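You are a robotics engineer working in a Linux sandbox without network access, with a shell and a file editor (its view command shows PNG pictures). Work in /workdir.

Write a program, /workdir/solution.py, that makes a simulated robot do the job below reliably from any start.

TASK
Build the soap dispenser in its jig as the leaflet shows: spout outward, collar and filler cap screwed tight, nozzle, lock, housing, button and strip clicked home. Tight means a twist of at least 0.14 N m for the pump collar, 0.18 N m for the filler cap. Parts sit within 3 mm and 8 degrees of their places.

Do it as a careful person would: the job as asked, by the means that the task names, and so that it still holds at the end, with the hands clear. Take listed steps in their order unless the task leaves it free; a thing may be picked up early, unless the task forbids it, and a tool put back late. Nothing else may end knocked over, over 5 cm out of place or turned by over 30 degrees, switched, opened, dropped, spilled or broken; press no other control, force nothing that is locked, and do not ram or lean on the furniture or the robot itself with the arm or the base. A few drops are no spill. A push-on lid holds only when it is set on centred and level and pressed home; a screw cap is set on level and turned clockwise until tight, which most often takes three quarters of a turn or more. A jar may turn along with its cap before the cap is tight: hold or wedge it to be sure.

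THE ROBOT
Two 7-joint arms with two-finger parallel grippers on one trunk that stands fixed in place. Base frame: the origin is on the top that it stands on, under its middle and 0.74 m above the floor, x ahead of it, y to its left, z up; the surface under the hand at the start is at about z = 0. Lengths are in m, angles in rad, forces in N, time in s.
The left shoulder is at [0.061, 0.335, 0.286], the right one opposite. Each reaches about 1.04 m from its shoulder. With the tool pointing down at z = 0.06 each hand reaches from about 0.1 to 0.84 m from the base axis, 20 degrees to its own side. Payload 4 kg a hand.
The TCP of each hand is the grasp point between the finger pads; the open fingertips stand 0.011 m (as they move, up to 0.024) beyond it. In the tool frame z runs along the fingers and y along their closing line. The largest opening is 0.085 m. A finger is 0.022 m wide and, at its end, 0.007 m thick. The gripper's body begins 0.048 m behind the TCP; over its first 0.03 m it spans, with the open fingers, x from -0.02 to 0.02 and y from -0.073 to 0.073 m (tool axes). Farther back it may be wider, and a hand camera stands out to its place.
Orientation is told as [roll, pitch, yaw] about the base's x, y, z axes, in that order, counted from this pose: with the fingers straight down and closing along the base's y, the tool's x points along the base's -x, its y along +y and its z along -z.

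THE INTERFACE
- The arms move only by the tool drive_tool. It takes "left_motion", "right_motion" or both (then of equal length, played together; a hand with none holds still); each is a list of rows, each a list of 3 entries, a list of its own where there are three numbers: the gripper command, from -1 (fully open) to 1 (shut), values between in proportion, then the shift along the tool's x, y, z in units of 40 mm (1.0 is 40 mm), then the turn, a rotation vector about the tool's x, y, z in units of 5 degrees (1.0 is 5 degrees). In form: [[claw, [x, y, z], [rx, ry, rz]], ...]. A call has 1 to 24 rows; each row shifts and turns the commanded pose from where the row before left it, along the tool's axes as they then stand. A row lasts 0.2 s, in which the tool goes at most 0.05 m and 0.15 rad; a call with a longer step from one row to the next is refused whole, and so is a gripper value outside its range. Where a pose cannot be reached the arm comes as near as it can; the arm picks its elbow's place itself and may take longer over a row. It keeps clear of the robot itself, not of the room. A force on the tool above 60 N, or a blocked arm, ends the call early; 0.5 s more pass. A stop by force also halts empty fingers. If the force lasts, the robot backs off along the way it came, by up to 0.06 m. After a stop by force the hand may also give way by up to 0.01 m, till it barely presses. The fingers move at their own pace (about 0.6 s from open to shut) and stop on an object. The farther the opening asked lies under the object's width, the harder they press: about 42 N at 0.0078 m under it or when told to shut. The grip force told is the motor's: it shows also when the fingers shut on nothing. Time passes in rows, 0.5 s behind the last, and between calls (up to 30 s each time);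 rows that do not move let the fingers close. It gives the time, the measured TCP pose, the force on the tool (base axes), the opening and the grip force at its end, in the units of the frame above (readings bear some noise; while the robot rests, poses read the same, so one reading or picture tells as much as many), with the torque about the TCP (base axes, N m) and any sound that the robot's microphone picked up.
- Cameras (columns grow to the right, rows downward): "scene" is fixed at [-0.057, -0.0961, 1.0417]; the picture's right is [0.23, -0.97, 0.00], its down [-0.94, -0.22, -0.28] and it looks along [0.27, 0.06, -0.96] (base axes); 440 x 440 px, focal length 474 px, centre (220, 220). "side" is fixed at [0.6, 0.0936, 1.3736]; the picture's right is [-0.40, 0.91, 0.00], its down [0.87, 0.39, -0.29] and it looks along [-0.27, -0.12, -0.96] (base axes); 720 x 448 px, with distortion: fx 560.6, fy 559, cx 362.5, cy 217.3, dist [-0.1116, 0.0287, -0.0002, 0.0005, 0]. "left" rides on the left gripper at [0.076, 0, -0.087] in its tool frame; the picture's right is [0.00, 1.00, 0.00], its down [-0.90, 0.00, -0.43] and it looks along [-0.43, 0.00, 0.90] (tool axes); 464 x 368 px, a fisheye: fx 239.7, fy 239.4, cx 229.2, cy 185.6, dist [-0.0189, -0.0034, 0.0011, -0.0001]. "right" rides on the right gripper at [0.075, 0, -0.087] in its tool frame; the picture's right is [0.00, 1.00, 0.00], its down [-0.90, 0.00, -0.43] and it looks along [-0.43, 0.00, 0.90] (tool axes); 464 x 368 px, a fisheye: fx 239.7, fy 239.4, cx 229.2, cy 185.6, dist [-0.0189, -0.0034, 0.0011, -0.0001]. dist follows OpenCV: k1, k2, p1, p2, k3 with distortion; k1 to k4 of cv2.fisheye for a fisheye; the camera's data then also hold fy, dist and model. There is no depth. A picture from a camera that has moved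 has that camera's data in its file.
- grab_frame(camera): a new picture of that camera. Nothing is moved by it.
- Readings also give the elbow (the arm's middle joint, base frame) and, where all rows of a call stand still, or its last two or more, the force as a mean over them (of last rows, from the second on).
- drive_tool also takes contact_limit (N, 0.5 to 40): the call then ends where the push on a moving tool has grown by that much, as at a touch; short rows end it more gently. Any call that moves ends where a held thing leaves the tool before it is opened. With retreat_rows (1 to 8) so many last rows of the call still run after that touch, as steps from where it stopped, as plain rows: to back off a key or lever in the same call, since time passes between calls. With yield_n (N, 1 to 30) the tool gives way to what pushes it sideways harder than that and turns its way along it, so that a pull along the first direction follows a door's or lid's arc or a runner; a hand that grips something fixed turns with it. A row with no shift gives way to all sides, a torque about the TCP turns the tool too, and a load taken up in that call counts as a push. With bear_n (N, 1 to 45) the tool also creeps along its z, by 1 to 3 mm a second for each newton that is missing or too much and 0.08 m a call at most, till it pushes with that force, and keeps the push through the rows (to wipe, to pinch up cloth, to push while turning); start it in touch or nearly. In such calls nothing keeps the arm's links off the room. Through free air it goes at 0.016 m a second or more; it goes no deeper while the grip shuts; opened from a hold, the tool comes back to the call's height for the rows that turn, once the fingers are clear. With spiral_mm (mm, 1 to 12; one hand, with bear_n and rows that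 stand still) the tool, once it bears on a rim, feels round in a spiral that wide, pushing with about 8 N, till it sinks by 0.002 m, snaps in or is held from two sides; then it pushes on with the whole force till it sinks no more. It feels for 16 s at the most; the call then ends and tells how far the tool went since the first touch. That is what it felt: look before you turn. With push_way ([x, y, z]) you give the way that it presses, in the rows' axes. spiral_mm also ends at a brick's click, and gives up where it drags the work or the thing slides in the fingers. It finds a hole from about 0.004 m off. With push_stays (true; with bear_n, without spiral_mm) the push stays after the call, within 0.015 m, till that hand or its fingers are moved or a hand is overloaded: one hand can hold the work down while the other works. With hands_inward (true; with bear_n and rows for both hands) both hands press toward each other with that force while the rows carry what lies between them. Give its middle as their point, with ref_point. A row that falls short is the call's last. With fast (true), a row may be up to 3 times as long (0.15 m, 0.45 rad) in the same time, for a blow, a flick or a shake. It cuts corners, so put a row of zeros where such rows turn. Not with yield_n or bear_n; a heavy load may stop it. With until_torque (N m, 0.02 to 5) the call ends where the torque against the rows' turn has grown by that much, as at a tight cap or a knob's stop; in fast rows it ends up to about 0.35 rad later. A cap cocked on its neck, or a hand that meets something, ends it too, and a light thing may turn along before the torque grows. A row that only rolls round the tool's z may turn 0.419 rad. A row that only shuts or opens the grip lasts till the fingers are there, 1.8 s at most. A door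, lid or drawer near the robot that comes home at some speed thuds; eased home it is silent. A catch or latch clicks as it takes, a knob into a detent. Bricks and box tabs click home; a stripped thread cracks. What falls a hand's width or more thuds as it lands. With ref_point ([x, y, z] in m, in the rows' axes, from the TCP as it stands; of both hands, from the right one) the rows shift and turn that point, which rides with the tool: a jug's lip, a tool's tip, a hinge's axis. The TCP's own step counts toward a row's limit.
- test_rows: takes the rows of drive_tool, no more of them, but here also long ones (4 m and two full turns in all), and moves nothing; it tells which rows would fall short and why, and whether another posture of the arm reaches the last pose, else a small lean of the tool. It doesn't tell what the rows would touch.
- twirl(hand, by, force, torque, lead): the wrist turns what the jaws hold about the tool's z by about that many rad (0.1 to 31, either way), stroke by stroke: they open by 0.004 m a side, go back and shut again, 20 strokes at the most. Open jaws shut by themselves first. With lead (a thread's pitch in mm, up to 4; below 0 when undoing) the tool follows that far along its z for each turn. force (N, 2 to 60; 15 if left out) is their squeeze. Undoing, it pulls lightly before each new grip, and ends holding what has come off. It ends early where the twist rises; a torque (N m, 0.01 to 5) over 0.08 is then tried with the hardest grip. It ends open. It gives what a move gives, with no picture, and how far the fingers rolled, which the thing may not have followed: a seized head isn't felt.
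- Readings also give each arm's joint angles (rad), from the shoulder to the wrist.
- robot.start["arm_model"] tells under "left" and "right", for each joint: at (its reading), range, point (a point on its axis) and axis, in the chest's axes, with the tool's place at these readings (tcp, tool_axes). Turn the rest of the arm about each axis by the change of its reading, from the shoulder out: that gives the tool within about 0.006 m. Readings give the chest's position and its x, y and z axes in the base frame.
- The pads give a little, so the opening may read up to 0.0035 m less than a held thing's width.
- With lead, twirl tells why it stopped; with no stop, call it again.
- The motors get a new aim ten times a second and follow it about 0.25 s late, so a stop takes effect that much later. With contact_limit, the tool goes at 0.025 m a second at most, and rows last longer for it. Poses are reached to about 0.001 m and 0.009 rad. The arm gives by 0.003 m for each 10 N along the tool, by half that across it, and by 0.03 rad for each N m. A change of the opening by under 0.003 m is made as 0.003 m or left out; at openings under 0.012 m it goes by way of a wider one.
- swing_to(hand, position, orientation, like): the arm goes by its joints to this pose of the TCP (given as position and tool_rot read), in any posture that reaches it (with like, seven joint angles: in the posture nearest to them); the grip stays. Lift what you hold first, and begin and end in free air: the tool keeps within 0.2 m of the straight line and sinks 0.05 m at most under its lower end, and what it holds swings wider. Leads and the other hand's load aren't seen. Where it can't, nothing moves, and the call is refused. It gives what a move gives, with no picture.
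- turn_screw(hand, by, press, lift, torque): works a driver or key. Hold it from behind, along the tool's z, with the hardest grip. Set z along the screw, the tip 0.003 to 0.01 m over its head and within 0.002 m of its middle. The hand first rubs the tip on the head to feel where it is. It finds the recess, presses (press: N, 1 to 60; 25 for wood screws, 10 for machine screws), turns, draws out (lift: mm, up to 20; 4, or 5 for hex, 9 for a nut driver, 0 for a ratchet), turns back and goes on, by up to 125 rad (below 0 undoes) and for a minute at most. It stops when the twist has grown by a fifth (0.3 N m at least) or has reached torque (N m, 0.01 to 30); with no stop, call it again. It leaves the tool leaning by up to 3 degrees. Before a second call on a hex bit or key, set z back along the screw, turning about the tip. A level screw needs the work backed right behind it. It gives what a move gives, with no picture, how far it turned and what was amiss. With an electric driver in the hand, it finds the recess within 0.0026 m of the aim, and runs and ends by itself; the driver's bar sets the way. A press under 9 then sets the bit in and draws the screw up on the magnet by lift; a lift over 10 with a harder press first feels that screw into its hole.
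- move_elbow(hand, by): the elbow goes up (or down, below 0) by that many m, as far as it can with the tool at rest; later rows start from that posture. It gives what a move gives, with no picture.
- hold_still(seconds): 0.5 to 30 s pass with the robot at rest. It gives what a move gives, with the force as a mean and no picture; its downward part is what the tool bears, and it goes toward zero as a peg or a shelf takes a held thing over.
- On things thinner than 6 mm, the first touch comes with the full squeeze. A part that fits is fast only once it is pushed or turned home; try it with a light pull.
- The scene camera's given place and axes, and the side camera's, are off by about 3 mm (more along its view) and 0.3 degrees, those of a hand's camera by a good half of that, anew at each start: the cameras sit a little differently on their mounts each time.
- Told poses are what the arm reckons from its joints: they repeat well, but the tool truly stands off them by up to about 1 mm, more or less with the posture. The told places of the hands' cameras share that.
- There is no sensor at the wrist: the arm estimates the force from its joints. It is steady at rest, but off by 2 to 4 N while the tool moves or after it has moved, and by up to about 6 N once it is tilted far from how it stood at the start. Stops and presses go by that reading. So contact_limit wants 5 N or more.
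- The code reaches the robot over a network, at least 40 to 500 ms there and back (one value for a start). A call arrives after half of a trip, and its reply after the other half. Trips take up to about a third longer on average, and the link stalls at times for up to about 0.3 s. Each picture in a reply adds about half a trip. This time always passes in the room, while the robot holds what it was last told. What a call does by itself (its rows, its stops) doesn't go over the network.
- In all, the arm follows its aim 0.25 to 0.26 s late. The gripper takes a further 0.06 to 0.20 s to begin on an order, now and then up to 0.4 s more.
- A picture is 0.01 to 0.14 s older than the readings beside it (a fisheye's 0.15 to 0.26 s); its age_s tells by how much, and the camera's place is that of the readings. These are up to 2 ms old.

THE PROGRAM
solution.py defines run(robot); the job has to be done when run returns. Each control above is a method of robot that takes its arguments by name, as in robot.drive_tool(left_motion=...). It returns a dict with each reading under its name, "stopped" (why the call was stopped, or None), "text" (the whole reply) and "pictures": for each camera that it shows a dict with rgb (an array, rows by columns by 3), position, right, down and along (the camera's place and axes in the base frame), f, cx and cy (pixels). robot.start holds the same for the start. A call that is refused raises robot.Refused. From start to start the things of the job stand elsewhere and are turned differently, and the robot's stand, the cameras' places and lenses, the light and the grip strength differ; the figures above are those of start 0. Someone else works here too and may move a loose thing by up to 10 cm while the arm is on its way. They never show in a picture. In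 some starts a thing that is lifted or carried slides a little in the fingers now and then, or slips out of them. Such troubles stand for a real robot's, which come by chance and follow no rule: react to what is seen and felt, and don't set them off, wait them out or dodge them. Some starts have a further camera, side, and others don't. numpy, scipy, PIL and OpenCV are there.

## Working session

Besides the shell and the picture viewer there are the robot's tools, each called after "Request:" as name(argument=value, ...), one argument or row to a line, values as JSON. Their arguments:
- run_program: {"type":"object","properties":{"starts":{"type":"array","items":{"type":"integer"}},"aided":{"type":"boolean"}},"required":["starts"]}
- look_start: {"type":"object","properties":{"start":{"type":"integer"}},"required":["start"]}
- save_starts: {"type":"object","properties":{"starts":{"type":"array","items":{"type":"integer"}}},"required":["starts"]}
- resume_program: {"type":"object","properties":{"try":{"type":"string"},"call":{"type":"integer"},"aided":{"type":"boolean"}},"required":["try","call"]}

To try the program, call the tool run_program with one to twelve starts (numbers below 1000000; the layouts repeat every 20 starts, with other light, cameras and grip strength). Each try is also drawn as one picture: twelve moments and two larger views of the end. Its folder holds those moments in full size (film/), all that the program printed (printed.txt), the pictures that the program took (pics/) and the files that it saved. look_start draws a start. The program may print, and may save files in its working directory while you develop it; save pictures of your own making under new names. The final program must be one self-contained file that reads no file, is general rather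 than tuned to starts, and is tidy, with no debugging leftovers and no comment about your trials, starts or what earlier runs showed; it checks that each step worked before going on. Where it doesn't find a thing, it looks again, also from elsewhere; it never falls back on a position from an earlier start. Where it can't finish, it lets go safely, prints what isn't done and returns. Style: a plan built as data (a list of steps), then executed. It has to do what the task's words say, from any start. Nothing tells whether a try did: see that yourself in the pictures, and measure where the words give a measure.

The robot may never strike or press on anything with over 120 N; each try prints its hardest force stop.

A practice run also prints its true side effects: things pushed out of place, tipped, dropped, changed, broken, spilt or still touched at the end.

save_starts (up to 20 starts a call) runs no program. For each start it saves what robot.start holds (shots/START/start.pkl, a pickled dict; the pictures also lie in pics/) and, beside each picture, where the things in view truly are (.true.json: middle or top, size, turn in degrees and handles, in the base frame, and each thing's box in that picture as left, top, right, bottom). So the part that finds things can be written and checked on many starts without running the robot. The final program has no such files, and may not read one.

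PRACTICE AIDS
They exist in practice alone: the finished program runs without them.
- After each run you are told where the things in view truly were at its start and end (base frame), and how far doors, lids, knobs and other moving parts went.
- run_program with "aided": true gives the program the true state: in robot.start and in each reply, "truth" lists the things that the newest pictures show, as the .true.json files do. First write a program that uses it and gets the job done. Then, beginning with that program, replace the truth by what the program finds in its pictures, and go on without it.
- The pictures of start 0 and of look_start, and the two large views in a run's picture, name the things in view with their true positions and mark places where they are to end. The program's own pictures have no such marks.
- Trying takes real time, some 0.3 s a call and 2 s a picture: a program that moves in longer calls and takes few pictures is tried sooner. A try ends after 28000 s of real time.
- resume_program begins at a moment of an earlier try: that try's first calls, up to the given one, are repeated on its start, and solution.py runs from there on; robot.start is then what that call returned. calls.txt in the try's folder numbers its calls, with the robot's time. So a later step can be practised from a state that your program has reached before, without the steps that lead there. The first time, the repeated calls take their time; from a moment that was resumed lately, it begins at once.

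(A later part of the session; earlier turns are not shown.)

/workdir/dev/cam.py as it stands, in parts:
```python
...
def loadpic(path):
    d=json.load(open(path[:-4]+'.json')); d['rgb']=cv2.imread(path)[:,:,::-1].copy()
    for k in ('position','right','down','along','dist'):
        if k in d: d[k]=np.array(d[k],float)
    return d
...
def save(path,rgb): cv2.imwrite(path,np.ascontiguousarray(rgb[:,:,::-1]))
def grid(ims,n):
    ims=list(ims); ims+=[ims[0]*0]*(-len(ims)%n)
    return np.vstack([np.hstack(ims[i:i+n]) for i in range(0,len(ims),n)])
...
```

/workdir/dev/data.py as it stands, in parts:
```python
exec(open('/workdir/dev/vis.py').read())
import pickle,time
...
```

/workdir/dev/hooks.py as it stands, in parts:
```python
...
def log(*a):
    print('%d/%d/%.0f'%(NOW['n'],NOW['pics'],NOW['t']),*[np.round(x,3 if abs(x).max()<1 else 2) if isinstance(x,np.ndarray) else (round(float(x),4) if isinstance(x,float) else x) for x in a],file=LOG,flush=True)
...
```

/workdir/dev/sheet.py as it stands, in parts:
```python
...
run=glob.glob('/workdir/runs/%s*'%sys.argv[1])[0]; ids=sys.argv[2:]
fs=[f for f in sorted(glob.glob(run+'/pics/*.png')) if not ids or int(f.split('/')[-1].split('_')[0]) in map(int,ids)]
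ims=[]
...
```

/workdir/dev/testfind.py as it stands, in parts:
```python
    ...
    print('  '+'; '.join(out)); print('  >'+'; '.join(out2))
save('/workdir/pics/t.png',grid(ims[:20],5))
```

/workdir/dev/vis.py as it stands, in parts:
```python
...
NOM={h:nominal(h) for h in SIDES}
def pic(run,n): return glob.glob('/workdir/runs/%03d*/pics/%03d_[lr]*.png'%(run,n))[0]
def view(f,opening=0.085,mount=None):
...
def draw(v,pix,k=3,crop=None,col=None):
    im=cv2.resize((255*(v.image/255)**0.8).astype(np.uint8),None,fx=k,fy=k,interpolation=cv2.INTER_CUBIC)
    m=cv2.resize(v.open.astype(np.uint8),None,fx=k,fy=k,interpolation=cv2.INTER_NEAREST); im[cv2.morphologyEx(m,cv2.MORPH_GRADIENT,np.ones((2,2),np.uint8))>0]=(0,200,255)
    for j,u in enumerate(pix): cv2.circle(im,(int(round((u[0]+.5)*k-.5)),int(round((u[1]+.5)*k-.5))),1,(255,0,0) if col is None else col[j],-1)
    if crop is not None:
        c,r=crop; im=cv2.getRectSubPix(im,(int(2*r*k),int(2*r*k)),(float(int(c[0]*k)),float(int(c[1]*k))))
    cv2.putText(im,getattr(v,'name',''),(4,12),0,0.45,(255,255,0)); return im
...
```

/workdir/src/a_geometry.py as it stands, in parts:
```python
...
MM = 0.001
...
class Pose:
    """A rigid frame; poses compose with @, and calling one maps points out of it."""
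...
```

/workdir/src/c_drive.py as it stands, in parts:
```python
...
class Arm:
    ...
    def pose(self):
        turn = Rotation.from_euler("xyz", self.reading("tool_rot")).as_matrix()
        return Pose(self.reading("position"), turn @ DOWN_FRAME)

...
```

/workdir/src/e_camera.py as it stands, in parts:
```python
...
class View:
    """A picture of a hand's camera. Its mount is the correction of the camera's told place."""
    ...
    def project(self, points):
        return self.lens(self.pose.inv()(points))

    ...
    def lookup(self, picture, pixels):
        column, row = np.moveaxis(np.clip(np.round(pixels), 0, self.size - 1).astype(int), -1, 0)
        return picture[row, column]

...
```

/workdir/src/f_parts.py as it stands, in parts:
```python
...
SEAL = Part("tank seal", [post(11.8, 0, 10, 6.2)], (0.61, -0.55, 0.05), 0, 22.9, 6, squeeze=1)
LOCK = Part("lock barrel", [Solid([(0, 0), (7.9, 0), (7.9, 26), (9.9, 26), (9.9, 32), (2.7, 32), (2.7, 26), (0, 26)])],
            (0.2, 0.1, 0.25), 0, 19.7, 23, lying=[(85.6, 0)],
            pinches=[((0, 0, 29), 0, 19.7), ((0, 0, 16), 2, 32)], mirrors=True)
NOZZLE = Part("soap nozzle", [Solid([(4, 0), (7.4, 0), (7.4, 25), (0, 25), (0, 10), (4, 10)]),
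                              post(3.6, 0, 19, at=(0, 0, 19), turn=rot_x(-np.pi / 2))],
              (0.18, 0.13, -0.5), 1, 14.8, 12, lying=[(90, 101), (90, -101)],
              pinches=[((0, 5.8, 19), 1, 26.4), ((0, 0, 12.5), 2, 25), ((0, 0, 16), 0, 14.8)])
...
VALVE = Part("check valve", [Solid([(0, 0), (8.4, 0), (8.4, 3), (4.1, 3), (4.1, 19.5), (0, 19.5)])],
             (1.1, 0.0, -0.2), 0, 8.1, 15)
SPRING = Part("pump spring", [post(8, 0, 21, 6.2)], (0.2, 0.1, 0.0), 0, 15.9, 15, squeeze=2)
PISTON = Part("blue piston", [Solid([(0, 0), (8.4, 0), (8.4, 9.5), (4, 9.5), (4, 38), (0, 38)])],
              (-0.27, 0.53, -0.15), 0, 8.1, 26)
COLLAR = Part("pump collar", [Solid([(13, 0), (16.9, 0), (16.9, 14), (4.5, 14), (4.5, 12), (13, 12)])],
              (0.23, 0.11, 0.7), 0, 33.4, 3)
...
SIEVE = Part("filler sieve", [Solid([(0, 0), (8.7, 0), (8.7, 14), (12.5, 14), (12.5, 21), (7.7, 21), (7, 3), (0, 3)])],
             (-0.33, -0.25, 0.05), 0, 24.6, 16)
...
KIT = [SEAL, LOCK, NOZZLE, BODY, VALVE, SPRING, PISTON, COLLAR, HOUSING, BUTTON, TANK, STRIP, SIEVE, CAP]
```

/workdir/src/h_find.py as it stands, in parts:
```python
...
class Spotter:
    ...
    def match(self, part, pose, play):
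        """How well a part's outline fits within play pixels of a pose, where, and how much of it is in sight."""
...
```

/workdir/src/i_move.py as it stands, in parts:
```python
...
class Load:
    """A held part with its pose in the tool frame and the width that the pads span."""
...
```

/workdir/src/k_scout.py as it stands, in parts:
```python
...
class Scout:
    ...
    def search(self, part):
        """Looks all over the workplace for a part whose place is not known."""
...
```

Request:
run_program(
  starts=[18,1,7,17],
  aided=true,
)

```text
start 18: the program ran to its end; ended at 374 s after 221 calls; force stops 0; side effects: none; picture: runs/019_start18/film.png
truly, at the start (base frame, m): pump body middle [0.306, 0.286, 0.02], turned -110.0 degrees; check valve middle [0.481, -0.001, 0.011], turned 130.0 degrees; pump spring middle [0.354, 0.336, 0.011], turned -2.0 degrees; blue piston middle [0.462, 0.203, 0.02], turned 175.0 degrees; tank seal middle [0.153, -0.068, 0.005], turned -175.0 degrees; soap tank middle [0.487, -0.277, 0.028], turned -101.0 degrees; filler sieve middle [0.483, 0.098, 0.011], turned -90.0 degrees; pump collar middle [0.253, 0.215, 0.007], turned 91.0 degrees; soap nozzle middle [0.395, 0.231, 0.006], turned -176.0 degrees; lock barrel middle [0.258, -0.067, 0.009], turned -112.0 degrees; pump housing middle [0.494, 0.34, 0.024], turned -171.0 degrees; push button middle [0.19, -0.009, 0.008], turned 147.0 degrees; filler cap middle [0.174, -0.221, 0.009], turned -47.0 degrees; front strip middle [0.484, -0.133, 0.006], turned -34.0 degrees; back plate middle [0.366, 0.03, 0.024], turned -90.0 degrees; leaflet middle [0.642, 0.058, 0.133], turned -89.0 degrees
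truly, at the end (base frame, m): pump body middle [0.306, 0.286, 0.02], turned -110.0 degrees; check valve middle [0.481, -0.001, 0.011], turned 130.0 degrees; pump spring middle [0.354, 0.336, 0.011], turned -2.0 degrees; blue piston middle [0.462, 0.203, 0.02], turned 175.0 degrees; tank seal middle [0.366, 0.041, 0.019], turned 169.0 degrees; soap tank middle [0.487, -0.277, 0.028], turned -101.0 degrees; filler sieve middle [0.483, 0.098, 0.011], turned -90.0 degrees; pump collar middle [0.253, 0.215, 0.007], turned 91.0 degrees; soap nozzle middle [0.04, 0.098, 0.006], turned 162.0 degrees; lock barrel middle [0.367, -0.082, 0.03], turned -33.0 degrees; pump housing middle [0.494, 0.34, 0.024], turned -171.0 degrees; push button middle [0.19, -0.009, 0.008], turned 147.0 degrees; filler cap middle [0.174, -0.221, 0.009], turned -47.0 degrees; front strip middle [0.484, -0.133, 0.006], turned -34.0 degrees; pressure gauge middle [0.396, -0.41, 0.026], turned -90.0 degrees
soap nozzle: it slipped out of the fingers
soap nozzle: the fingers cannot get at it
soap nozzle: the fingers cannot get at it
soap nozzle: the fingers cannot get at it
soap nozzle: the fingers cannot get at it
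soap nozzle: the fingers cannot get at it
Not done: soap nozzle, pump body, check valve, pump spring, blue piston, pump collar, pump housing, push button, soap tank, front strip, filler sieve, filler cap

start 1: the program ran to its end; ended at 1194 s after 614 calls; force stops 0; side effects: none; picture: runs/019_start1/film.png
truly, at the start (base frame, m): pump body middle [0.266, 0.341, 0.02], turned -52.0 degrees; check valve middle [0.257, -0.079, 0.011], turned 90.0 degrees; pump spring middle [0.308, 0.055, 0.011], turned -13.0 degrees; blue piston middle [0.29, 0.27, 0.02], turned 24.0 degrees; tank seal middle [0.515, -0.363, 0.005], turned -66.0 degrees; soap tank middle [0.485, -0.258, 0.028], turned 171.0 degrees; filler sieve middle [0.342, -0.227, 0.011], turned -23.0 degrees; pump collar middle [0.519, 0.023, 0.007], turned -77.0 degrees; soap nozzle middle [0.323, 0.318, 0.006], turned 168.0 degrees; lock barrel middle [0.279, -0.187, 0.009], turned -111.0 degrees; pump housing middle [0.498, 0.236, 0.024], turned -99.0 degrees; push button middle [0.546, 0.106, 0.008], turned -172.0 degrees; filler cap middle [0.276, -0.017, 0.009], turned 2.0 degrees; front strip middle [0.526, -0.082, 0.006], turned 133.0 degrees; back plate middle [0.416, -0.02, 0.024], turned -90.0 degrees; leaflet middle [0.691, 0.007, 0.133], turned -92.0 degrees
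truly, at the end (base frame, m): pump body middle [0.266, 0.341, 0.02], turned -52.0 degrees; check valve middle [0.257, -0.079, 0.011], turned 90.0 degrees; pump spring middle [0.308, 0.055, 0.011], turned -13.0 degrees; blue piston middle [0.29, 0.27, 0.02], turned 24.0 degrees; tank seal middle [0.515, -0.363, 0.005], turned -66.0 degrees; soap tank middle [0.485, -0.258, 0.028], turned 171.0 degrees; filler sieve middle [0.342, -0.227, 0.011], turned -23.0 degrees; pump collar middle [0.519, 0.023, 0.007], turned -77.0 degrees; soap nozzle middle [0.323, 0.318, 0.006], turned 168.0 degrees; lock barrel middle [0.279, -0.187, 0.009], turned -111.0 degrees; pump housing middle [0.498, 0.236, 0.024], turned -99.0 degrees; push button middle [0.546, 0.106, 0.008], turned -172.0 degrees; filler cap middle [0.276, -0.017, 0.009], turned 2.0 degrees; front strip middle [0.526, -0.082, 0.006], turned 133.0 degrees; pressure gauge middle [0.446, -0.46, 0.026], turned -90.0 degrees; hose tail middle [0.346, -0.435, 0.02], turned -90.0 degrees
tank seal: it is nowhere to be seen
tank seal: it is nowhere to be seen
tank seal: it is nowhere to be seen
tank seal: it is nowhere to be seen
tank seal: it is nowhere to be seen
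tank seal: it is nowhere to be seen
Not done: tank seal, lock barrel, soap nozzle, pump body, check valve, pump spring, blue piston, pump collar, pump housing, push button, soap tank, front strip, filler sieve, filler cap

start 7: the program ran to its end; ended at 1224 s after 716 calls; force stops 0; side effects: none; picture: runs/019_start7/film.png
truly, at the start (base frame, m): pump body middle [0.366, 0.23, 0.02], turned -120.0 degrees; check valve middle [0.339, 0.086, 0.011], turned 73.0 degrees; pump spring middle [0.457, 0.282, 0.011], turned 167.0 degrees; blue piston middle [0.538, 0.184, 0.02], turned -126.0 degrees; tank seal middle [0.528, -0.162, 0.005], turned 149.0 degrees; soap tank middle [0.484, -0.286, 0.028], turned -1.0 degrees; filler sieve middle [0.259, -0.267, 0.011], turned -64.0 degrees; pump collar middle [0.512, 0.271, 0.007], turned 120.0 degrees; soap nozzle middle [0.254, 0.187, 0.006], turned -22.0 degrees; lock barrel middle [0.547, 0.028, 0.009], turned -62.0 degrees; pump housing middle [0.342, 0.305, 0.024], turned 81.0 degrees; push button middle [0.534, 0.34, 0.008], turned 31.0 degrees; filler cap middle [0.242, -0.106, 0.009], turned -89.0 degrees; front strip middle [0.286, -0.195, 0.006], turned 70.0 degrees; pressure gauge middle [0.446, -0.41, 0.026], turned -90.0 degrees; back plate middle [0.416, 0.03, 0.024], turned -90.0 degrees
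truly, at the end (base frame, m): pump body middle [0.415, 0.101, 0.034], turned -90.0 degrees; check valve middle [0.415, 0.101, 0.029], turned 147.0 degrees; pump spring middle [0.414, 0.1, 0.033], turned 160.0 degrees; blue piston middle [0.415, 0.101, 0.063], turned -127.0 degrees; tank seal middle [0.416, 0.041, 0.019], turned 152.0 degrees; soap tank middle [0.416, -0.002, 0.052], turned -89.0 degrees; filler sieve middle [0.416, -0.043, 0.077], turned -63.0 degrees; pump collar middle [0.415, 0.101, 0.05], turned 121.0 degrees; soap nozzle middle [0.415, 0.149, 0.027], turned -89.0 degrees; lock barrel middle [0.416, -0.082, 0.031], turned -61.0 degrees; pump housing middle [0.415, 0.101, 0.038], turned 90.0 degrees; push button middle [0.415, 0.101, 0.08], turned 30.0 degrees; filler cap middle [0.416, -0.043, 0.081], turned 106.0 degrees; front strip middle [0.415, 0.02, 0.07], turned 91.0 degrees; pressure gauge middle [0.446, -0.41, 0.026], turned -90.0 degrees; hose tail middle [0.346, -0.385, 0.02], turned -90.0 degrees
lock barrel: the fingers did not close on it as expected
The dispenser is built.

start 17: the program ran to its end; ended at 1048 s after 669 calls; force stops 0; side effects: none; picture: runs/019_start17/film.png
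truly, at the start (base frame, m): pump body middle [0.514, 0.116, 0.02], turned -7.0 degrees; check valve middle [0.37, 0.472, 0.011], turned 94.0 degrees; pump spring middle [0.538, 0.032, 0.011], turned 162.0 degrees; blue piston middle [0.479, 0.329, 0.02], turned 38.0 degrees; tank seal middle [0.304, 0.057, 0.005], turned 12.0 degrees; soap tank middle [0.321, -0.168, 0.028], turned -106.0 degrees; filler sieve middle [0.194, -0.088, 0.011], turned -91.0 degrees; pump collar middle [0.274, 0.354, 0.007], turned 90.0 degrees; soap nozzle middle [0.596, 0.379, 0.006], turned -179.0 degrees; lock barrel middle [0.524, -0.141, 0.009], turned 39.0 degrees; pump housing middle [0.293, 0.214, 0.024], turned -29.0 degrees; push button middle [0.315, 0.418, 0.008], turned 165.0 degrees; filler cap middle [0.448, -0.26, 0.009], turned -117.0 degrees; front strip middle [0.526, -0.051, 0.006], turned 81.0 degrees; back plate middle [0.416, 0.08, 0.024], turned -90.0 degrees; pressure gauge middle [0.446, -0.36, 0.026], turned -90.0 degrees
truly, at the end (base frame, m): pump body middle [0.415, 0.15, 0.034], turned 0.0 degrees; check valve middle [0.415, 0.15, 0.029], turned 101.0 degrees; pump spring middle [0.415, 0.15, 0.033], turned 158.0 degrees; blue piston middle [0.415, 0.15, 0.063], turned 37.0 degrees; tank seal middle [0.416, 0.091, 0.019], turned 15.0 degrees; soap tank middle [0.416, 0.048, 0.052], turned -90.0 degrees; filler sieve middle [0.416, 0.007, 0.077], turned -90.0 degrees; pump collar middle [0.415, 0.15, 0.05], turned 90.0 degrees; soap nozzle middle [0.415, 0.199, 0.027], turned -89.0 degrees; lock barrel middle [0.416, -0.033, 0.03], turned -87.0 degrees; pump housing middle [0.416, 0.15, 0.038], turned 0.0 degrees; push button middle [0.415,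 0.15, 0.08], turned 166.0 degrees; filler cap middle [0.416, 0.007, 0.081], turned 50.0 degrees; front strip middle [0.415, 0.07, 0.07], turned 90.0 degrees; pressure gauge middle [0.446, -0.36, 0.026], turned -90.0 degrees; hose tail middle [0.346, -0.393, 0.02], turned -90.0 degrees
The dispenser is built.
```

```bash
cd /workdir; cat /tmp/d.txt | cut -c1-200; grep -v " travel " runs/019_start17/log.txt | cut -c1-330 | sed -n 1,75p
```

```text
[ 0.112 -0.251  0.   ]
from [ 0.27 -0.12  0.33] -90.0 0.0 [ 0.78539816 -0.02447678 -0.          1.80987006 -0.          1.35619937  0.78539816] to [ 0.08421367 -0.22222641  0.155     ] 133.99999999999997 25.000000000000004
0.11 True [ 0.7418139   0.55478509 -1.59528184  2.47721962  0.52979713  1.23005538  2.69000976]
  z [307, 294, 280, 266, 253, 240, 228, 216, 203, 191, 179, 168, 158, 149, 139, 129] gap [189, 162, 126, 95, 72, 57, 37, 16, 16, -10, -7, -17, -5, 8, 11, 16]
0.15 True [ 0.7418139   0.55478509 -1.59528184  2.47721962  0.52979713  1.23005538  2.69000976]
  z [307, 294, 280, 266, 253, 240, 228, 216, 203, 191, 179, 168, 158, 149, 139, 129] gap [189, 162, 126, 95, 72, 57, 37, 16, 16, -10, -7, -17, -5, 8, 11, 16]
0.2 True [ 0.532226    0.51478849 -1.83738258  2.38726136  0.42377316  1.39795705  2.78132835]
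  z [307, 296, 286, 275, 265, 255, 246, 236, 227, 218, 210, 202, 195, 188, 181, 174] gap [189, 160, 122, 90, 67, 49, 30, 15, 16, -9, -7, -17, -7, 8, 11, 17]
0.3 True None
46/12/89 calib [ 0.22  -0.593 -0.558] [2.68 2.28 1.08] sup 0.7273 tilt [-1.45  0.16] [415.84  80.26  -0.  ] [-0.012 -0.295  0.001] -0.0784 -0.0935
61/16/126 calib [-2.1  -0.18  0.44] [-3.86  1.95  0.93] sup 0.6258 tilt [-2.82 -1.5 ] [415.22  79.19  -0.  ] [ 0.012 -0.166  0.001] 0.1307 0.1041
66/17/141 inspect tank seal [1.25] ERR [-1.  -0.4  0. ] tilt 0/0 yaw 0
66/17/141 pick tank seal right  [0.303 0.057 0.03 ] -90.0 0.0 0.0389
71/17/149    width 0.0224 0.0229 [ 0.36 -0.57  1.36]
71/17/149    before ERR [-0.6 -0.4  0. ] tilt 0/0 yaw -0
73/18/150    held [-0.09 -1.03 -0.13 -0.  ] sup 0.4921 106 spread [0.266 0.084 0.42  0.001]
79/19/156    plate [-0.413 -0.02  -0.051] 0.1111 sup 0.5927 984 spread [0.022 0.035 0.092 0.47 ]
84/20/159    hover [-0.56 -0.35  1.13 -4.8 ] sup 0.5282 109 spread [ 0.31  0.08  0.47 11.41] ERR [-0.8 -1.4  0.3] tilt 0/0 yaw -0
84/20/159    plate [ 0.277 -0.006  0.086] 0.0577 sup 0.5625 1052 spread [0.048 0.026 0.055 0.641]
84/20/159    again [ 0.286 -0.007  0.   ] pose [0.373 0.07  0.328]
88/20/164       10:10.0[0.3,0.2](0,0,-1) 7:7.2[0.2,-0.1](0,1,-1) 4:3.2[0.3,-0.0](1,2,-0) 
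93/21/169    in place [-0.567  0.536  0.   ] -0.0 sup 0.6662 77 ERR [-0.9 -1.4  0. ] tilt 0/0 yaw 0
97/22/177 inspect lock barrel [1.19 1.13 0.74] ERR [-0.5 -0.9  0.1] tilt 86/86 yaw -0
97/22/177 pick lock barrel right moving [ 0.509 -0.154  0.03 ] -140.3444 35.0 0.0357
103/22/195    width 0.0197 0.0197 [-0.424 -0.344 -0.828]
115/22/214       10:10.2[-0.9,-0.8](3,3,-3) 8:7.4[-1.1,-0.8](4,2,-3) 6:6.2[-0.8,-0.9](3,2,-3) 4:3.4[-1.0,-0.7](3,2,-3) 2:2.4[-0.9,-0.5](3,1,-3) -0:0.8[-0.5,-1.3](2,1,0) -2:0.7[-0.2,-1.4](2,1,2) 
123/23/226 inspect lock barrel [0.692 0.41  0.351] ERR [-1.3 -1.  -0. ] tilt 0/0 yaw -0
158/32/285 inspect lock barrel [0.714 0.418 0.335] ERR [-1.7 -1.   0. ] tilt 0/0 yaw -0
158/32/285 pick lock barrel right  [ 0.469 -0.163  0.047] -90.0 0.0 0.0357
163/32/292    width 0.0197 0.0197 [-0.494  0.006 -0.878]
163/32/292    before ERR [-2.2 -1.1  0. ] tilt 0/0 yaw 0
165/33/294    held [-0.698 -0.608 -0.202  0.   ] sup 0.4379 116 spread [0.273 0.071 0.422 0.001]
171/34/298    plate [-0.611  0.407 -0.291] 0.2365 sup 0.6645 450 spread [0.12 0.04 0.21 1.4 ]
176/35/302    hover [ -1.49  -0.33   0.19 101.07] sup 0.6032 116 spread [0.35 0.07 0.45 6.14] ERR [-0.2 -1.2  0.3] tilt 2/0 yaw 0
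176/35/302    plate [ 0.321 -0.274  0.191] 0.1642 sup 0.5783 882 spread [0.03  0.042 0.084 0.518]
176/35/302    again [ 0.179 -0.275  0.   ] pose [-0.256 -0.113 -0.298]
182/35/309       15:13.8[0.3,0.5](0,2,0) 12:10.5[-0.2,0.1](0,2,1) 9:8.7[-0.1,-0.0](0,2,4) 6:5.9[0.0,0.2](-0,2,5) 4:5.5[0.0,0.2](-1,1,7) 
185/35/313    > drive_tool heard: snap
185/35/313       1:4.5[0.1,0.2](-1,0,10) -2:3.5[0.2,0.4](-2,-1,14) -5:-0.2[0.3,0.5](0,-0,13) CLICK
190/36/318    in place [-0.067  0.925 -0.   ] 0.0 sup 0.5223 70 ERR [-0.9 -2.3  0. ] tilt 2/0 yaw 0
196/37/336 inspect soap nozzle [1.39 1.09 1.02 0.92 0.64 0.59] ERR [ 0.2 -0.1  0.2] tilt 90/90 yaw -0
196/37/336 pick soap nozzle left moving [0.596 0.391 0.027] -89.2848 35.0 0.0424
202/37/347    width 0.0265 0.0264 [ 0.017  0.103 -0.764]
214/37/363       10:10.4[0.0,0.4](-3,0,-1) 8:8.0[-0.1,0.3](-3,0,-1) 6:5.7[-0.2,0.2](-3,-0,-1) 4:3.5[-0.1,0.4](-3,0,-1) 2:2.3[0.0,0.3](-2,0,-1) 0:0.5[-0.1,0.4](-2,0,1) -2:0.5[-0.1,0.4](-2,-0,4) 
222/38/379 inspect soap nozzle [1.43 0.83 0.81 0.62 0.3  0.07] ERR [-0.9 -0.4 -0.5] tilt 0/0 yaw -1
222/38/379 pick soap nozzle left  [0.564 0.399 0.036] 156.4766 0.0 0.0308
227/38/385    width 0.0149 0.0148 [ 0.654  0.079 -0.096]
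227/38/385    before ERR [-0.8 -0.  -0.5] tilt 0/0 yaw -1
229/39/386    held [ 0.157  0.729  0.494 -0.   ] sup 0.4215 70 spread [0.31  0.097 0.424 0.001]
235/40/394    plate [0.989 0.748 0.733] -0.0584 sup 0.6707 692 spread [0.066 0.046 0.103 0.86 ]
240/41/397    hover [  0.55  -0.59   0.09 -61.49] sup 0.5004 73 spread [ 0.37  0.08  0.45 11.3 ] ERR [ 0.9  0.8 -0.4] tilt 0/0 yaw -0
240/41/397    plate [-0.128 -0.259 -0.131] -0.0757 sup 0.6987 118 spread [0.23 0.15 0.2  2.26]
240/41/397    again [-0.094 -0.259  0.   ] pose [-0.08   0.411  0.106]
245/41/403       11:10.8[-0.2,0.1](-1,1,-0) 8:8.4[0.4,0.0](-1,1,1) 5:6.6[0.6,0.2](-2,0,5) 2:4.3[0.4,0.3](-2,1,7) 
247/41/406    > drive_tool heard: snap
247/41/406       -1:3.5[0.8,0.0](-2,1,12) -4:-0.4[0.9,0.3](-2,1,11) CLICK
252/42/411    in place [0.158 0.213 0.   ] -1.7228 sup 0.6885 76 ERR [-0.2  0.2 -0.5] tilt 3/0 yaw -1
257/43/423 inspect pump body [1.33] ERR [-0.3  0.1 -0.2] tilt 0/0 yaw -1
257/43/423 pick pump body left  [0.514 0.116 0.039] 82.2719 0.0 0.0499
262/43/429    width 0.034 0.0339 [ 0.593 -0.017 -0.135]
262/43/429    before ERR [ 0.3  0.1 -0.2] tilt 0/0 yaw -1
264/44/430    held [-0.065  0.403 -0.275 -0.   ] sup 0.6428 299 spread [0.113 0.034 0.155 0.001]
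270/45/436    plate [-0.614 -0.136  0.468] -0.1114 sup 0.7143 873 spread [0.043 0.028 0.111 0.63 ]
275/46/440    hover [ 0.05 -0.27 -0.17 -8.3 ] sup 0.6738 302 spread [0.14 0.03 0.17 2.88] ERR [-0.6 -0.1  0.2] tilt 0/0 yaw -1
275/46/440    plate [0.495 0.642 0.448] -0.1045 sup 0.638 998 spread [0.017 0.037 0.077 0.464]
275/46/440    again [0.487 0.642 0.   ] pose [0.111 0.118 0.275]
283/46/450       14:14.4[0.3,0.1](0,-1,-0) 11:11.8[0.2,-0.4](0,-1,-1) 8:8.2[-0.2,0.0](0,-1,-0) 5:4.7[0.0,-0.3](-1,0,1) 2:2.2[0.1,0.1](-1,1,0) -1:0.3[0.3,-0.3](-1,1,5) -3:0.2[0.4,-0.4](-2,1,8) 
288/47/454    in place [-0.045 -0.475  0.   ] 0.3322 sup 0.6858 181 ERR [-0.3  0.4 -0.3] tilt 0/0 yaw -0
293/48/462 inspect check valve [1.52] ERR [-0.4 -1.  -1.2] tilt 0/0 yaw -0
293/48/462 pick check valve left  [0.37  0.471 0.039] 90.0 0.0 0.0241
298/48/468    width 0.0081 0.0081 [ 0.249 -0.291  0.014]
298/48/468    before ERR [-0.2 -1.1 -1.2] tilt 0/0 yaw 0
300/49/469    held [-1.15  0.12 -0.92 -0.  ] sup 0.3739 41 spread [0.313 0.177 0.524 0.001]
306/50/475    plate [-0.462 -0.816  0.042] -0.086 sup 0.6831 892 spread [0.045 0.027 0.111 0.663]
306/50/475    host [-0.04  0.02 -0.    4.02] sup 0.6755 167 spread [0.05 0.05 0.   3.44]
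312/51/480    hover [-0.01  0.18 -0.14 12.87] sup 0.5616 29 spread [ 0.88  0.21  0.66 20.79] ERR [ 0.3  0.4 -0.3] tilt 1/0 yaw 0
312/51/480    plate [ 0.351  0.036 -0.091] -0.0578 sup 0.6865 1086 spread [0.02  0.043 0.108 0.409]
312/51/480    host [ 0.026 -0.274  0.     0.965] sup 0.6079 113 spread [0.07 0.1  0.   4.21]
312/51/480    again [ 0.379 -0.254  0.   ] pose [ 0.128 -0.185 -0.083]
319/51/489       37:36.5[-0.1,-0.1](-0,-1,1) 34:33.8[0.1,0.0](-1,-1,1) 31:30.6[-0.1,0.0](-1,-1,0) 28:27.4[-0.3,0.2](-2,-1,1) 25:23.7[-0.3,-0.1](-2,-1,0) 22:21.4[0.4,-0.1](-2,-1,-0) 
324/52/493    in place [0. 0. 0.] 0.0 sup 0.0 0 ERR [-0.5  1.6 -0.3] tilt 0/0 yaw -0
328/53/497 inspect pump spring [1.47] ERR [-0.6  0.1 -0.5] tilt 0/0 yaw -0
328/53/497 pick pump spring left  [0.537 0.032 0.039] 90.0 0.0 0.0319
333/53/504    width 0.0157 0.0159 [-0.181  0.008 -0.679]
```

```bash
cd /workdir && awk '/inspect soap nozzle/{f=1} f' runs/019_start18/log.txt | cut -c1-250 | head -32; echo; grep -h -A6 "inspect lock" runs/019_start7/log.txt | grep -v travel | cut -c1-200 | head -24
```

```text
160/28/271 inspect soap nozzle [1.34 1.02 0.67 0.56 0.56 0.5 ] ERR [ 0.  -0.9  0.2] tilt 90/90 yaw 1
160/28/271 pick soap nozzle left moving [0.394 0.242 0.027] -85.2134 35.0 0.0424
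161/28/273 travel left swing 8 z 0.13 0.13 [0.394 0.242 0.09 ] -85.2134
166/28/284    width 0.0264 0.0264 [ 0.11  -0.098 -0.364]
168/28/285 travel left rows 50 z 0.1 0.1 [0.25  0.11  0.037] -90.0
171/28/293    > drive_tool stopped in row 5 (left hand): the held thing left the tool; the commanded pose is now the measured one
171/28/293 TROUBLE soap nozzle it slipped out of the fingers
173/28/296 travel left swing 15 z 0.15 0.43 [0.48 0.41 0.43] 90.0
175/28/299 travel right swing 13 z 0.4299 0.33 [ 0.4  -0.25  0.33] 180.0
179/29/307 travel right rows 9 z 0.33 0.33 [ 0.14 -0.25  0.33] 180.0
182/30/310 travel right swing 9 z 0.33 0.33 [ 0.14 -0.01  0.33] 180.0
186/31/315 travel right rows 8 z 0.33 0.33 [ 0.4  -0.01  0.33] 180.0
189/32/318 travel right swing 13 z 0.33 0.43 [ 0.48 -0.41  0.43] -90.0
190/32/326 travel left swing 13 z 0.43 0.33 [0.4  0.43 0.33] 180.0
194/33/332 travel left rows 9 z 0.33 0.33 [0.14 0.43 0.33] 180.0
197/34/335 travel left swing 8 z 0.33 0.33 [0.14 0.21 0.33] 180.0
201/35/342 travel left rows 9 z 0.33 0.33 [0.4  0.21 0.33] 180.0
204/36/346 travel left swing 13 z 0.33 0.43 [0.48 0.41 0.43] 90.0
205/36/355 travel right swing 21 z 0.43 0.17 [0.105 0.079 0.125] -15.0
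209/37/361 inspect soap nozzle [1.41 1.08 0.86 0.84 0.59 0.51] ERR [ 1.3 -0.4  0.2] tilt 90/90 yaw -0
209/37/361 TROUBLE soap nozzle the fingers cannot get at it
211/37/363 TROUBLE soap nozzle the fingers cannot get at it
213/37/364 TROUBLE soap nozzle the fingers cannot get at it
215/37/366 TROUBLE soap nozzle the fingers cannot get at it
217/37/367 TROUBLE soap nozzle the fingers cannot get at it
219/37/369 travel right swing 22 z 0.17 0.43 [ 0.48 -0.41  0.43] -90.0

98/22/199 inspect lock barrel [1.25 1.15 0.72] ERR [-0.2  1.7  0.1] tilt 86/86 yaw -0
98/22/199 pick lock barrel right moving [0.538 0.047 0.03 ] 116.9725 35.0 0.0357
103/22/212    width 0.0159 0.0197 [0.243 0.555 0.172]
105/22/215 TROUBLE lock barrel the fingers did not close on it as expected
--
146/32/300 inspect lock barrel [1.04 1.01 0.58] ERR [0.4 0.7 0.1] tilt 86/86 yaw -0
146/32/300 pick lock barrel right moving [ 0.547 -0.062  0.028] -42.3471 0.0 0.048
152/32/319    width 0.0327 0.032 [0.29  0.579 0.582]
164/32/332       10:10.8[0.1,0.0](-1,0,-0) 8:8.0[-0.1,-0.1](-1,-0,0) 6:6.7[0.0,0.1](-1,-0,-0) 4:3.6[0.2,-0.1](-1,-1,1) 2:2.7[0.2,-0.1](-1,-0,1) 0:0.6[0.3,0.1](0,-1,1) -2:0.6[0.3,0.2](-1,-1,4) 
172/33/351 inspect lock barrel [1.   0.98 0.8 ] ERR [0.6 0.5 0.1] tilt 86/86 yaw -0
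172/33/351 pick lock barrel right moving [0.539 0.01  0.028] -118.201 20.0 0.0357
178/33/368    width 0.0195 0.0197 [-0.235 -0.381 -0.323]
190/33/385       10:9.4[-0.3,-0.6](1,0,-0) 8:8.3[-0.4,-0.6](0,-0,-1) 6:5.6[-0.6,-0.5](-1,-1,-1) 4:3.5[-0.4,-0.3](1,-1,-0) 2:2.5[-0.6,-0.4](2,-0,-1) -0:0.3[-0.4,-0.3](2,-1,1) -2:0.2[-0.4,-0.4](2,-1,5) 
198/34/399 inspect lock barrel [0.704 0.516 0.512] ERR [-0.   1.4  0. ] tilt 0/0 yaw 0
198/34/399 pick lock barrel right  [0.528 0.011 0.047] -90.0 0.0 0.0357
203/34/407    width 0.0192 0.0197 [ 0.209  0.083 -0.578]
203/34/407    before ERR [0.2 1.4 0. ] tilt 0/0 yaw -0
205/35/408    held [-0.796 -0.505 -0.366  0.   ] sup 0.3715 114 spread [0.303 0.073 0.44  0.001]
```

```bash
cd /workdir && cat > dev/stats.py <<'E'
"""One line for each pick of the given runs."""
import re,sys,glob
num=r'-?\d+\.?\d*(?:e-?\d+)?'
def vec(s): return [float(x) for x in re.findall(num,s)]
for d in sys.argv[1:]:
    print('==',d); cur=None; out=[]
    for l in open(d+'/log.txt'):
        l=l.rstrip(); t=l.split(' ',1)[1].strip(); br=re.findall(r'\[([^\]]*)\]',t)
        sup=re.search(r'sup (\S+) (\d+)',t); S=sup and '%.2f'%float(sup.group(1))
        if t.startswith('inspect'): out.append('\n'+t.split()[2][:6]+' m%.2f'%vec(br[0])[0]+(' e%.1f,%.1f'%tuple(vec(br[1])[:2]) if len(br)>1 else '')); again=False
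        elif t.startswith('pick'): out.append(t.split()[3][0]+('M' if 'moving' in t else ''))
        elif t.startswith('held'): out.append('held %.1f,%.1f,%.1f '%tuple(vec(br[0])[:3])+S)
        elif t.startswith('hover'): out.append('hov %.1f,%.1f,%.1f,%.0f '%tuple(vec(br[0]))+S+(' E%.1f,%.1f,%.1f'%tuple(vec(br[2]))+' t'+re.search(r'tilt (\d+)',t).group(1) if len(br)>2 else ''))
        elif t.startswith('again'): out.append('ag %.1f,%.1f'%tuple(vec(br[0])[:2]))
        elif t.startswith('in place'): out.append('in %.1f,%.1f '%tuple(vec(br[0])[:2])+S+'/'+sup.group(2))
        elif re.match(r'-?\d+:',t):
            e=t.replace('CLICK','').split()[-1]; out.append('|'+re.sub(r'\[.*\]','',e).split(':')[1]+('C' if 'CLICK' in t else ''))
        elif t.startswith('twirl'): out.append('tw%s z%.1f'%(t.split()[1][:4],vec(br[0])[2]))
        elif t.startswith('TROUBLE'): out.append('!!'+t[8:70])
        elif t.startswith('>') and 'snap' not in t and 'twirl' not in t: out.append('<'+t[2:70]+'>')
    print(' '.join(out))
E
python3 dev/stats.py runs/019_start17 runs/019_start7
```

```text
== runs/019_start17

seal m1.25 e-1.0,-0.4 r held -0.1,-1.0,-0.1 0.49 hov -0.6,-0.3,1.1,-5 0.53 E-0.8,-1.4,0.3 t0 ag 0.3,-0.0 |3.2(1,2,-0) in -0.6,0.5 0.67/77 
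barrel m1.19 e-0.5,-0.9 rM |0.7(2,1,2) 
barrel m0.69 e-1.3,-1.0 
barrel m0.71 e-1.7,-1.0 r held -0.7,-0.6,-0.2 0.44 hov -1.5,-0.3,0.2,101 0.60 E-0.2,-1.2,0.3 t2 ag 0.2,-0.3 |5.5(-1,1,7) |-0.2(0,-0,13)C in -0.1,0.9 0.52/70 
nozzle m1.39 e0.2,-0.1 lM |0.5(-2,-0,4) 
nozzle m1.43 e-0.9,-0.4 l held 0.2,0.7,0.5 0.42 hov 0.6,-0.6,0.1,-61 0.50 E0.9,0.8,-0.4 t0 ag -0.1,-0.3 |4.3(-2,1,7) |-0.4(-2,1,11)C in 0.2,0.2 0.69/76 
body m1.33 e-0.3,0.1 l held -0.1,0.4,-0.3 0.64 hov 0.1,-0.3,-0.2,-8 0.67 E-0.6,-0.1,0.2 t0 ag 0.5,0.6 |0.2(-2,1,8) in -0.0,-0.5 0.69/181 
valve m1.52 e-0.4,-1.0 l held -1.1,0.1,-0.9 0.37 hov -0.0,0.2,-0.1,13 0.56 E0.3,0.4,-0.3 t1 ag 0.4,-0.3 |21.4(-2,-1,-0) in 0.0,0.0 0.00/0 
spring m1.47 e-0.6,0.1 l held -0.5,-0.1,-0.1 0.58 hov 3.8,-0.1,0.3,0 0.73 E-0.1,0.1,-0.6 t1 ag 0.6,0.0 |17.9(-0,0,1) in -0.6,0.2 0.70/21 
piston m1.46 e-0.5,-0.3 l held -0.6,-0.2,-0.4 0.56 hov -4.0,0.1,-0.3,71 0.78 E-0.5,0.3,-1.0 t0 ag 0.3,0.2 |-0.5(-0,0,11) in 0.1,-0.3 0.67/56 
collar m1.16 e-0.9,-0.8 r held 0.2,-1.0,-0.7 0.67 hov -0.7,0.0,0.7,-11 0.80 E-0.5,0.5,0.7 t0 ag 0.4,-0.0 |7.2(1,-2,8) tw16.5 z5.2 tw2.35 z5.1 in 0.4,0.7 0.50/89 
housin m1.23 e-1.4,0.1 l held -0.8,0.5,-0.6 0.71 hov -0.4,-0.1,-0.1,9 0.82 E-1.2,0.8,0.3 t0 ag 0.2,0.3 |1.9(-2,0,10) |0.7(-4,1,20)C in 0.2,0.2 0.74/192 
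button m1.24 e-1.2,-1.4 l held -1.4,0.4,-0.3 0.62 hov -0.2,-0.3,-0.7,30 0.61 E-0.8,0.3,0.0 t0 ag 0.2,0.2 |-0.6(-1,-0,6)C in 0.6,-0.6 0.65/172 
tank m1.21 e-0.9,-0.3 r held -0.7,-1.2,0.1 0.55 hov 0.3,0.1,0.4,-19 0.55 E-1.3,-1.1,-0.7 t0 ag -0.1,-1.0 |-0.3(0,-0,5) in 0.3,2.0 0.58/344 
strip m1.74 e-0.8,-0.5 r held -0.5,-1.0,-0.2 0.67 hov -0.5,-0.6,1.6,-19 0.58 E-0.4,-0.6,0.5 t0 ag 0.5,-0.6 |1.5(1,-2,8) |0.1(-1,-5,22)C in 0.2,0.2 0.51/121 
sieve m1.13 e-1.0,-0.8 r held -0.8,-1.1,-0.6 0.40 hov -0.9,-0.2,-1.0,95 0.38 E-1.1,-1.0,0.8 t0 ag 0.4,-0.8 |-0.2(0,-1,8) in -0.4,0.9 0.64/89 
cap m1.38 e-1.8,-1.0 r held -0.0,-0.7,-0.9 0.72 hov -0.7,-0.3,0.9,9 0.78 E-0.7,-0.8,0.6 t0 ag 0.4,-0.7 |6.5(0,-2,8) tw15.8 z4.4 in -1.0,0.0 0.46/95
== runs/019_start7

seal m1.09 e-0.4,0.5 r held 0.2,-0.1,0.3 0.43 hov 0.2,-0.0,0.1,-44 0.43 E0.3,0.8,-0.2 t0 ag 0.1,-0.4 |5.1(1,2,1) in -0.7,0.7 0.65/76 
barrel m1.25 e-0.2,1.7 rM !!lock barrel the fingers did not close on it as expected 
barrel m1.04 e0.4,0.7 rM |0.6(-1,-1,4) 
barrel m1.00 e0.6,0.5 rM |0.2(2,-1,5) 
barrel m0.70 e-0.0,1.4 r held -0.8,-0.5,-0.4 0.37 hov -2.1,0.2,0.8,112 0.62 E-0.0,-0.1,-0.0 t0 ag 0.5,-0.3 |5.9(-2,-1,6) |1.2(-0,-0,8)C in 0.3,0.2 0.53/73 
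nozzle m1.31 e-1.7,-0.5 lM |0.9(-0,1,8) 
nozzle m1.47 e-0.4,-0.5 l held -0.3,0.6,0.3 0.57 hov 0.5,-0.0,1.3,-24 0.70 E-1.1,0.3,-0.5 t1 ag 0.1,0.3 |5.0(0,-1,8) |-0.2(-2,0,9)C in 0.1,-1.2 0.54/68 
body m1.15 e-1.1,-0.9 l held -0.1,0.3,-0.3 0.59 hov -0.1,0.4,-0.5,-16 0.64 E-0.3,-0.6,0.2 t0 ag 0.0,0.4 |0.2(-1,1,10) in 0.3,-0.2 0.67/181 
valve m1.33 e-1.9,-0.7 l held -1.0,-0.1,-0.8 0.39 hov 4.1,-0.0,0.2,-30 0.48 E0.4,0.1,-0.5 t2 ag 0.4,-0.3 |20.6(1,-1,-0) in 0.0,0.0 0.00/0 
spring m1.34 e-1.1,-0.6 l held -0.6,0.3,0.2 0.56 hov 1.3,0.1,0.5,-47 0.69 E-0.4,0.1,-0.2 t1 ag 0.5,0.1 |18.1(1,-0,0) in -1.0,-1.5 0.72/18 
piston m1.22 e-1.3,-0.9 l held -0.4,-0.1,-0.3 0.50 hov -0.7,-0.0,0.2,3 0.58 E-0.7,-0.6,-0.8 t1 ag 0.4,0.1 |-0.1(-0,0,8) in -0.5,-0.3 0.61/57 
collar m1.16 e-0.4,-0.3 l held 0.2,0.7,-1.2 0.79 hov 0.1,-0.1,0.2,-6 0.59 E-0.9,-0.9,1.7 t0 ag 0.8,1.9 |7.3(-1,3,16) tw15.3 z6.4 tw3.36 z6.0 in 0.4,-0.1 0.39/92 
housin m1.16 e-1.1,-0.1 l held -0.1,0.6,-0.5 0.72 hov -0.2,-0.1,0.0,-2 0.70 E-0.4,-0.7,-0.2 t0 ag 0.2,0.2 |1.6(-2,2,6) |0.4(-6,6,26)C in 0.3,0.1 0.77/192 
button m1.09 e-1.2,-1.7 l held -1.1,0.6,-0.5 0.58 hov -0.3,0.0,-0.4,22 0.60 E-0.6,-1.2,0.6 t0 ag 1.0,-0.2 |-0.0(2,1,6)C in -0.7,0.1 0.64/172 
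tank m1.20 e-1.1,0.9 r held -1.0,0.9,0.5 0.56 hov -1.7,-0.7,0.2,-71 0.37 E0.8,-0.2,-0.2 t0 ag -0.3,-0.2 |-0.2(-2,-3,4) in -0.3,1.4 0.64/337 
strip m1.61 e-0.4,0.8 r held -0.8,-0.5,0.5 0.66 hov -0.5,0.1,0.4,-0 0.65 E-0.9,0.1,-0.2 t0 ag -0.1,-1.2 |4.0(-1,-2,12) |4.7(-2,-3,13) |0.5(-2,-2,9) |-0.9(-4,-6,23)C in 0.7,0.1 0.64/119 
sieve m1.20 e-1.7,-1.0 l held -0.9,0.4,-0.3 0.40 hov -0.7,0.1,0.2,10 0.45 E-1.1,-0.7,0.1 t1 ag 0.4,0.6 |0.0(0,3,7) in -0.4,-1.0 0.59/88 
cap m1.45 e-0.9,-0.4 l held -0.3,0.3,-0.4 0.87 hov -0.6,0.4,0.3,-7 0.71 E-0.3,-0.3,0.5 t0 ag 0.2,0.8 |5.6(-1,1,8) tw15.3 z2.9 tw0.54 z2.7 in -0.1,0.5 0.56/93
```

```bash
cd /workdir && cat > dev/shots.py <<'E'
exec(open('/workdir/dev/vis.py').read())
import pickle,re
PARTS={p.name:p for p in KIT}
def log(*a): pass
def error(*a): return ''
class Run:
    def __init__(s,d):
        s.d=d if d.startswith('/') else '/workdir/runs/'+d; s.S=pickle.load(open(s.d+'/shots.pkl','rb')); s.files=sorted(glob.glob(s.d+'/pics/*.png')); s.files=[f for f in s.files if not os.path.basename(f).startswith('000_')]
        s.lines=[(int(l.split('/')[1]),l.split(' ',1)[1].strip()) for l in open(s.d+'/log.txt')]
    def view(s,k):
        n,h,p,R,w,mp,mR,load,truth=s.S[k-1]; v=View(loadpic(s.files[k-1]),Pose(p,R),w,Pose(mp,mR)); v.hand=h; v.name='%s#%d'%(s.d.split('start')[1],k)
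        v.load=load and Load(PARTS[load[0]],Pose(load[1],load[2]),w); v.truth={t['name']:t for t in truth or []}; return v
    def find(s,word): return [(k,t) for k,t in s.lines if t.startswith(word)]
    def jig(s):
        t=s.find('calib')[-1][1]; return Pose(np.array([float(x) for x in re.findall(r'\[([^\]]*)\]',t)[3].split()])*MM)
def crop(v,point,r,size=200,pix=()):
    return cv2.resize(draw(v,pix,size/2/r,(v.project(point),r)),(size,size))
E
cat > /tmp/v.py <<'E'
exec(open('/workdir/dev/shots.py').read())
r=Run('019_start17'); print(len(r.files),len(r.S)); ims=[]
for (a,_),(b,_) in list(zip(r.find('held'),r.find('hover'))):
    va,vb=r.view(a),r.view(b); L=vb.load
    if L.part in (SEAL,LOCK,NOZZLE,VALVE,SPRING,PISTON,SIEVE,COLLAR):
        for v in (va,vb): ims.append(crop(v,v.tool(L.pose(L.part.shape.middle)),50,250))
save('/workdir/pics/t.png',grid(ims,4))
r=Run('019_start7')
for k in range(22,33):
    t=r.view(k).truth.get('lock barrel'); print(k,t and (t['centre'],t['yaw']),end='; ')
E
python3 /tmp/v.py; grep -h twirl runs/019_start*/log.txt | cut -c1-200
```

```text
97 97
22 ([0.547, 0.028, 0.009], -62.0); 23 ([0.552, -0.067, 0.009], -49.0); 24 ([0.552, -0.067, 0.009], -49.0); 25 ([0.552, -0.067, 0.009], -49.0); 26 ([0.552, -0.067, 0.009], -49.0); 27 ([0.552, -0.067, 0.009], -49.0); 28 ([0.552, -0.067, 0.009], -49.0); 29 ([0.552, -0.067, 0.009], -49.0); 30 ([0.552, -0.067, 0.009], -49.0); 31 ([0.552, -0.067, 0.009], -49.0); 32 ([0.552, -0.067, 0.009], -49.0); 433/66/675    > twirl fingers rolled: 16.581 | strokes: 6
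433/66/675    twirl 16.581 None [0.9  1.19 5.17] 0.0489 [ 1.24  0.96  0.65  1.25 -0.58  1.1  -3.  ]
434/66/701    > twirl fingers rolled: 2.356 | strokes: 3 | stopped: the twist at the wrist rose to the torque asked for
434/66/701    twirl 2.356 the twist at the wrist rose to the torque asked for [0.9  0.69 5.07] 0.0489 [ 1.04  0.89  0.22  1.25 -0.2   1.   -1.47]
663/96/1034    > twirl fingers rolled: 15.813 | strokes: 7 | stopped: the twist at the wrist rose to the torque asked for
663/96/1034    twirl 15.813 the twist at the wrist rose to the torque asked for [-0.76 -0.31  4.43] 0.0537 [ 0.98  0.66  0.35  1.65 -0.28  0.88 -1.35]
470/68/797    > twirl fingers rolled: 15.359 | strokes: 6
470/68/797    twirl 15.359 None [-0.36  1.54  6.4 ] 0.0495 [-0.06  0.87 -1.03  1.89  0.95  0.96  2.93]
471/68/833    > twirl fingers rolled: 3.368 | strokes: 4 | stopped: the twist at the wrist rose to the torque asked for
471/68/833    twirl 3.368 the twist at the wrist rose to the torque asked for [0.74 1.24 6.  ] 0.0483 [ 0.3   0.64 -0.41  1.91  0.41  0.67  0.83]
709/98/1189    > twirl fingers rolled: 15.359 | strokes: 6
709/98/1189    twirl 15.359 None [1.16 0.78 2.93] 0.0531 [ 0.28  0.93 -0.98  1.54  0.82  1.12  2.93]
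710/98/1212    > twirl fingers rolled: 0.541 | strokes: 2 | stopped: the twist at the wrist rose to the torque asked for
710/98/1212    twirl 0.541 the twist at the wrist rose to the torque asked for [0.56 0.68 2.73] 0.0525 [ 0.73  0.7  -0.11  1.56  0.08  0.88 -0.04]
```

View /workdir/pics/t.png

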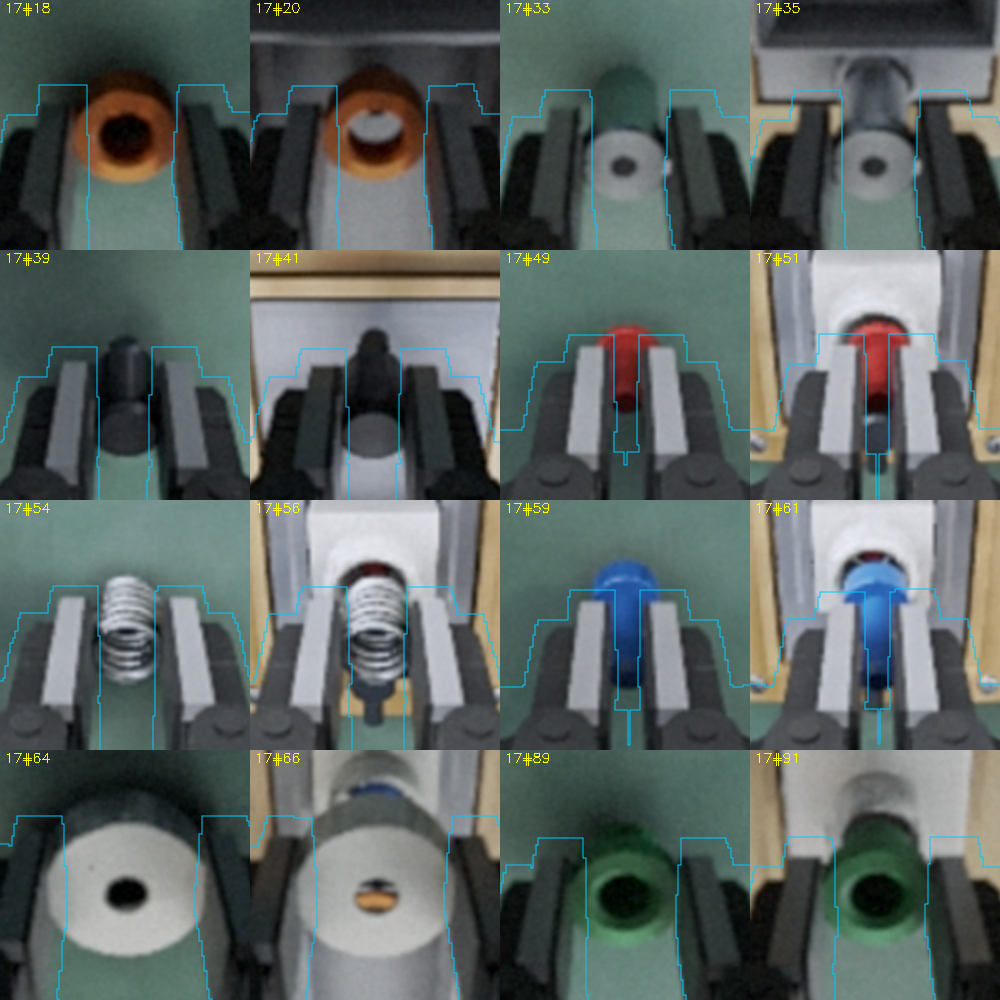

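```bash
cd /workdir && cat > /tmp/v.py <<'E'
exec(open('/workdir/dev/shots.py').read())
ims=[]
for d in ('019_start7','019_start17','019_start18'):
    r=Run(d)
    for k,t in r.find('inspect lock'):
        v=r.view(k); ims.append(crop(v,np.array(v.truth['lock barrel']['centre']),32,250))
r=Run('019_start1')
for k in (1,17,25):
    v=r.view(k); c=np.array([0.515,-0.363,0.005]); ims.append(crop(v,c,32,250))
    for q in (c+[0.008,0,0.005],c+[0.03,-0.012,-0.005],c+[-0.05,-0.012,-0.005],c+[-0.15,-0.012,-0.005]): print(v.lookup(v.tone,v.project(q)),end=' ')
    print()
save('/workdir/pics/t.png',grid(ims,4))
E
python3 /tmp/v.py
```

```text
[ 0.65 -0.5   0.36] [ 0.4  -0.78  0.36] [ 0.4  -0.68  0.31] [ 0.38 -0.6   0.43] 
[ 0.69 -0.53  0.32] [ 0.39 -0.65  0.4 ] [ 0.4  -0.67  0.34] [ 0.38 -0.62  0.44] 
[ 0.68 -0.5   0.3 ] [ 0.41 -0.74  0.34] [ 0.4  -0.62  0.31] [ 0.39 -0.58  0.41] 
```

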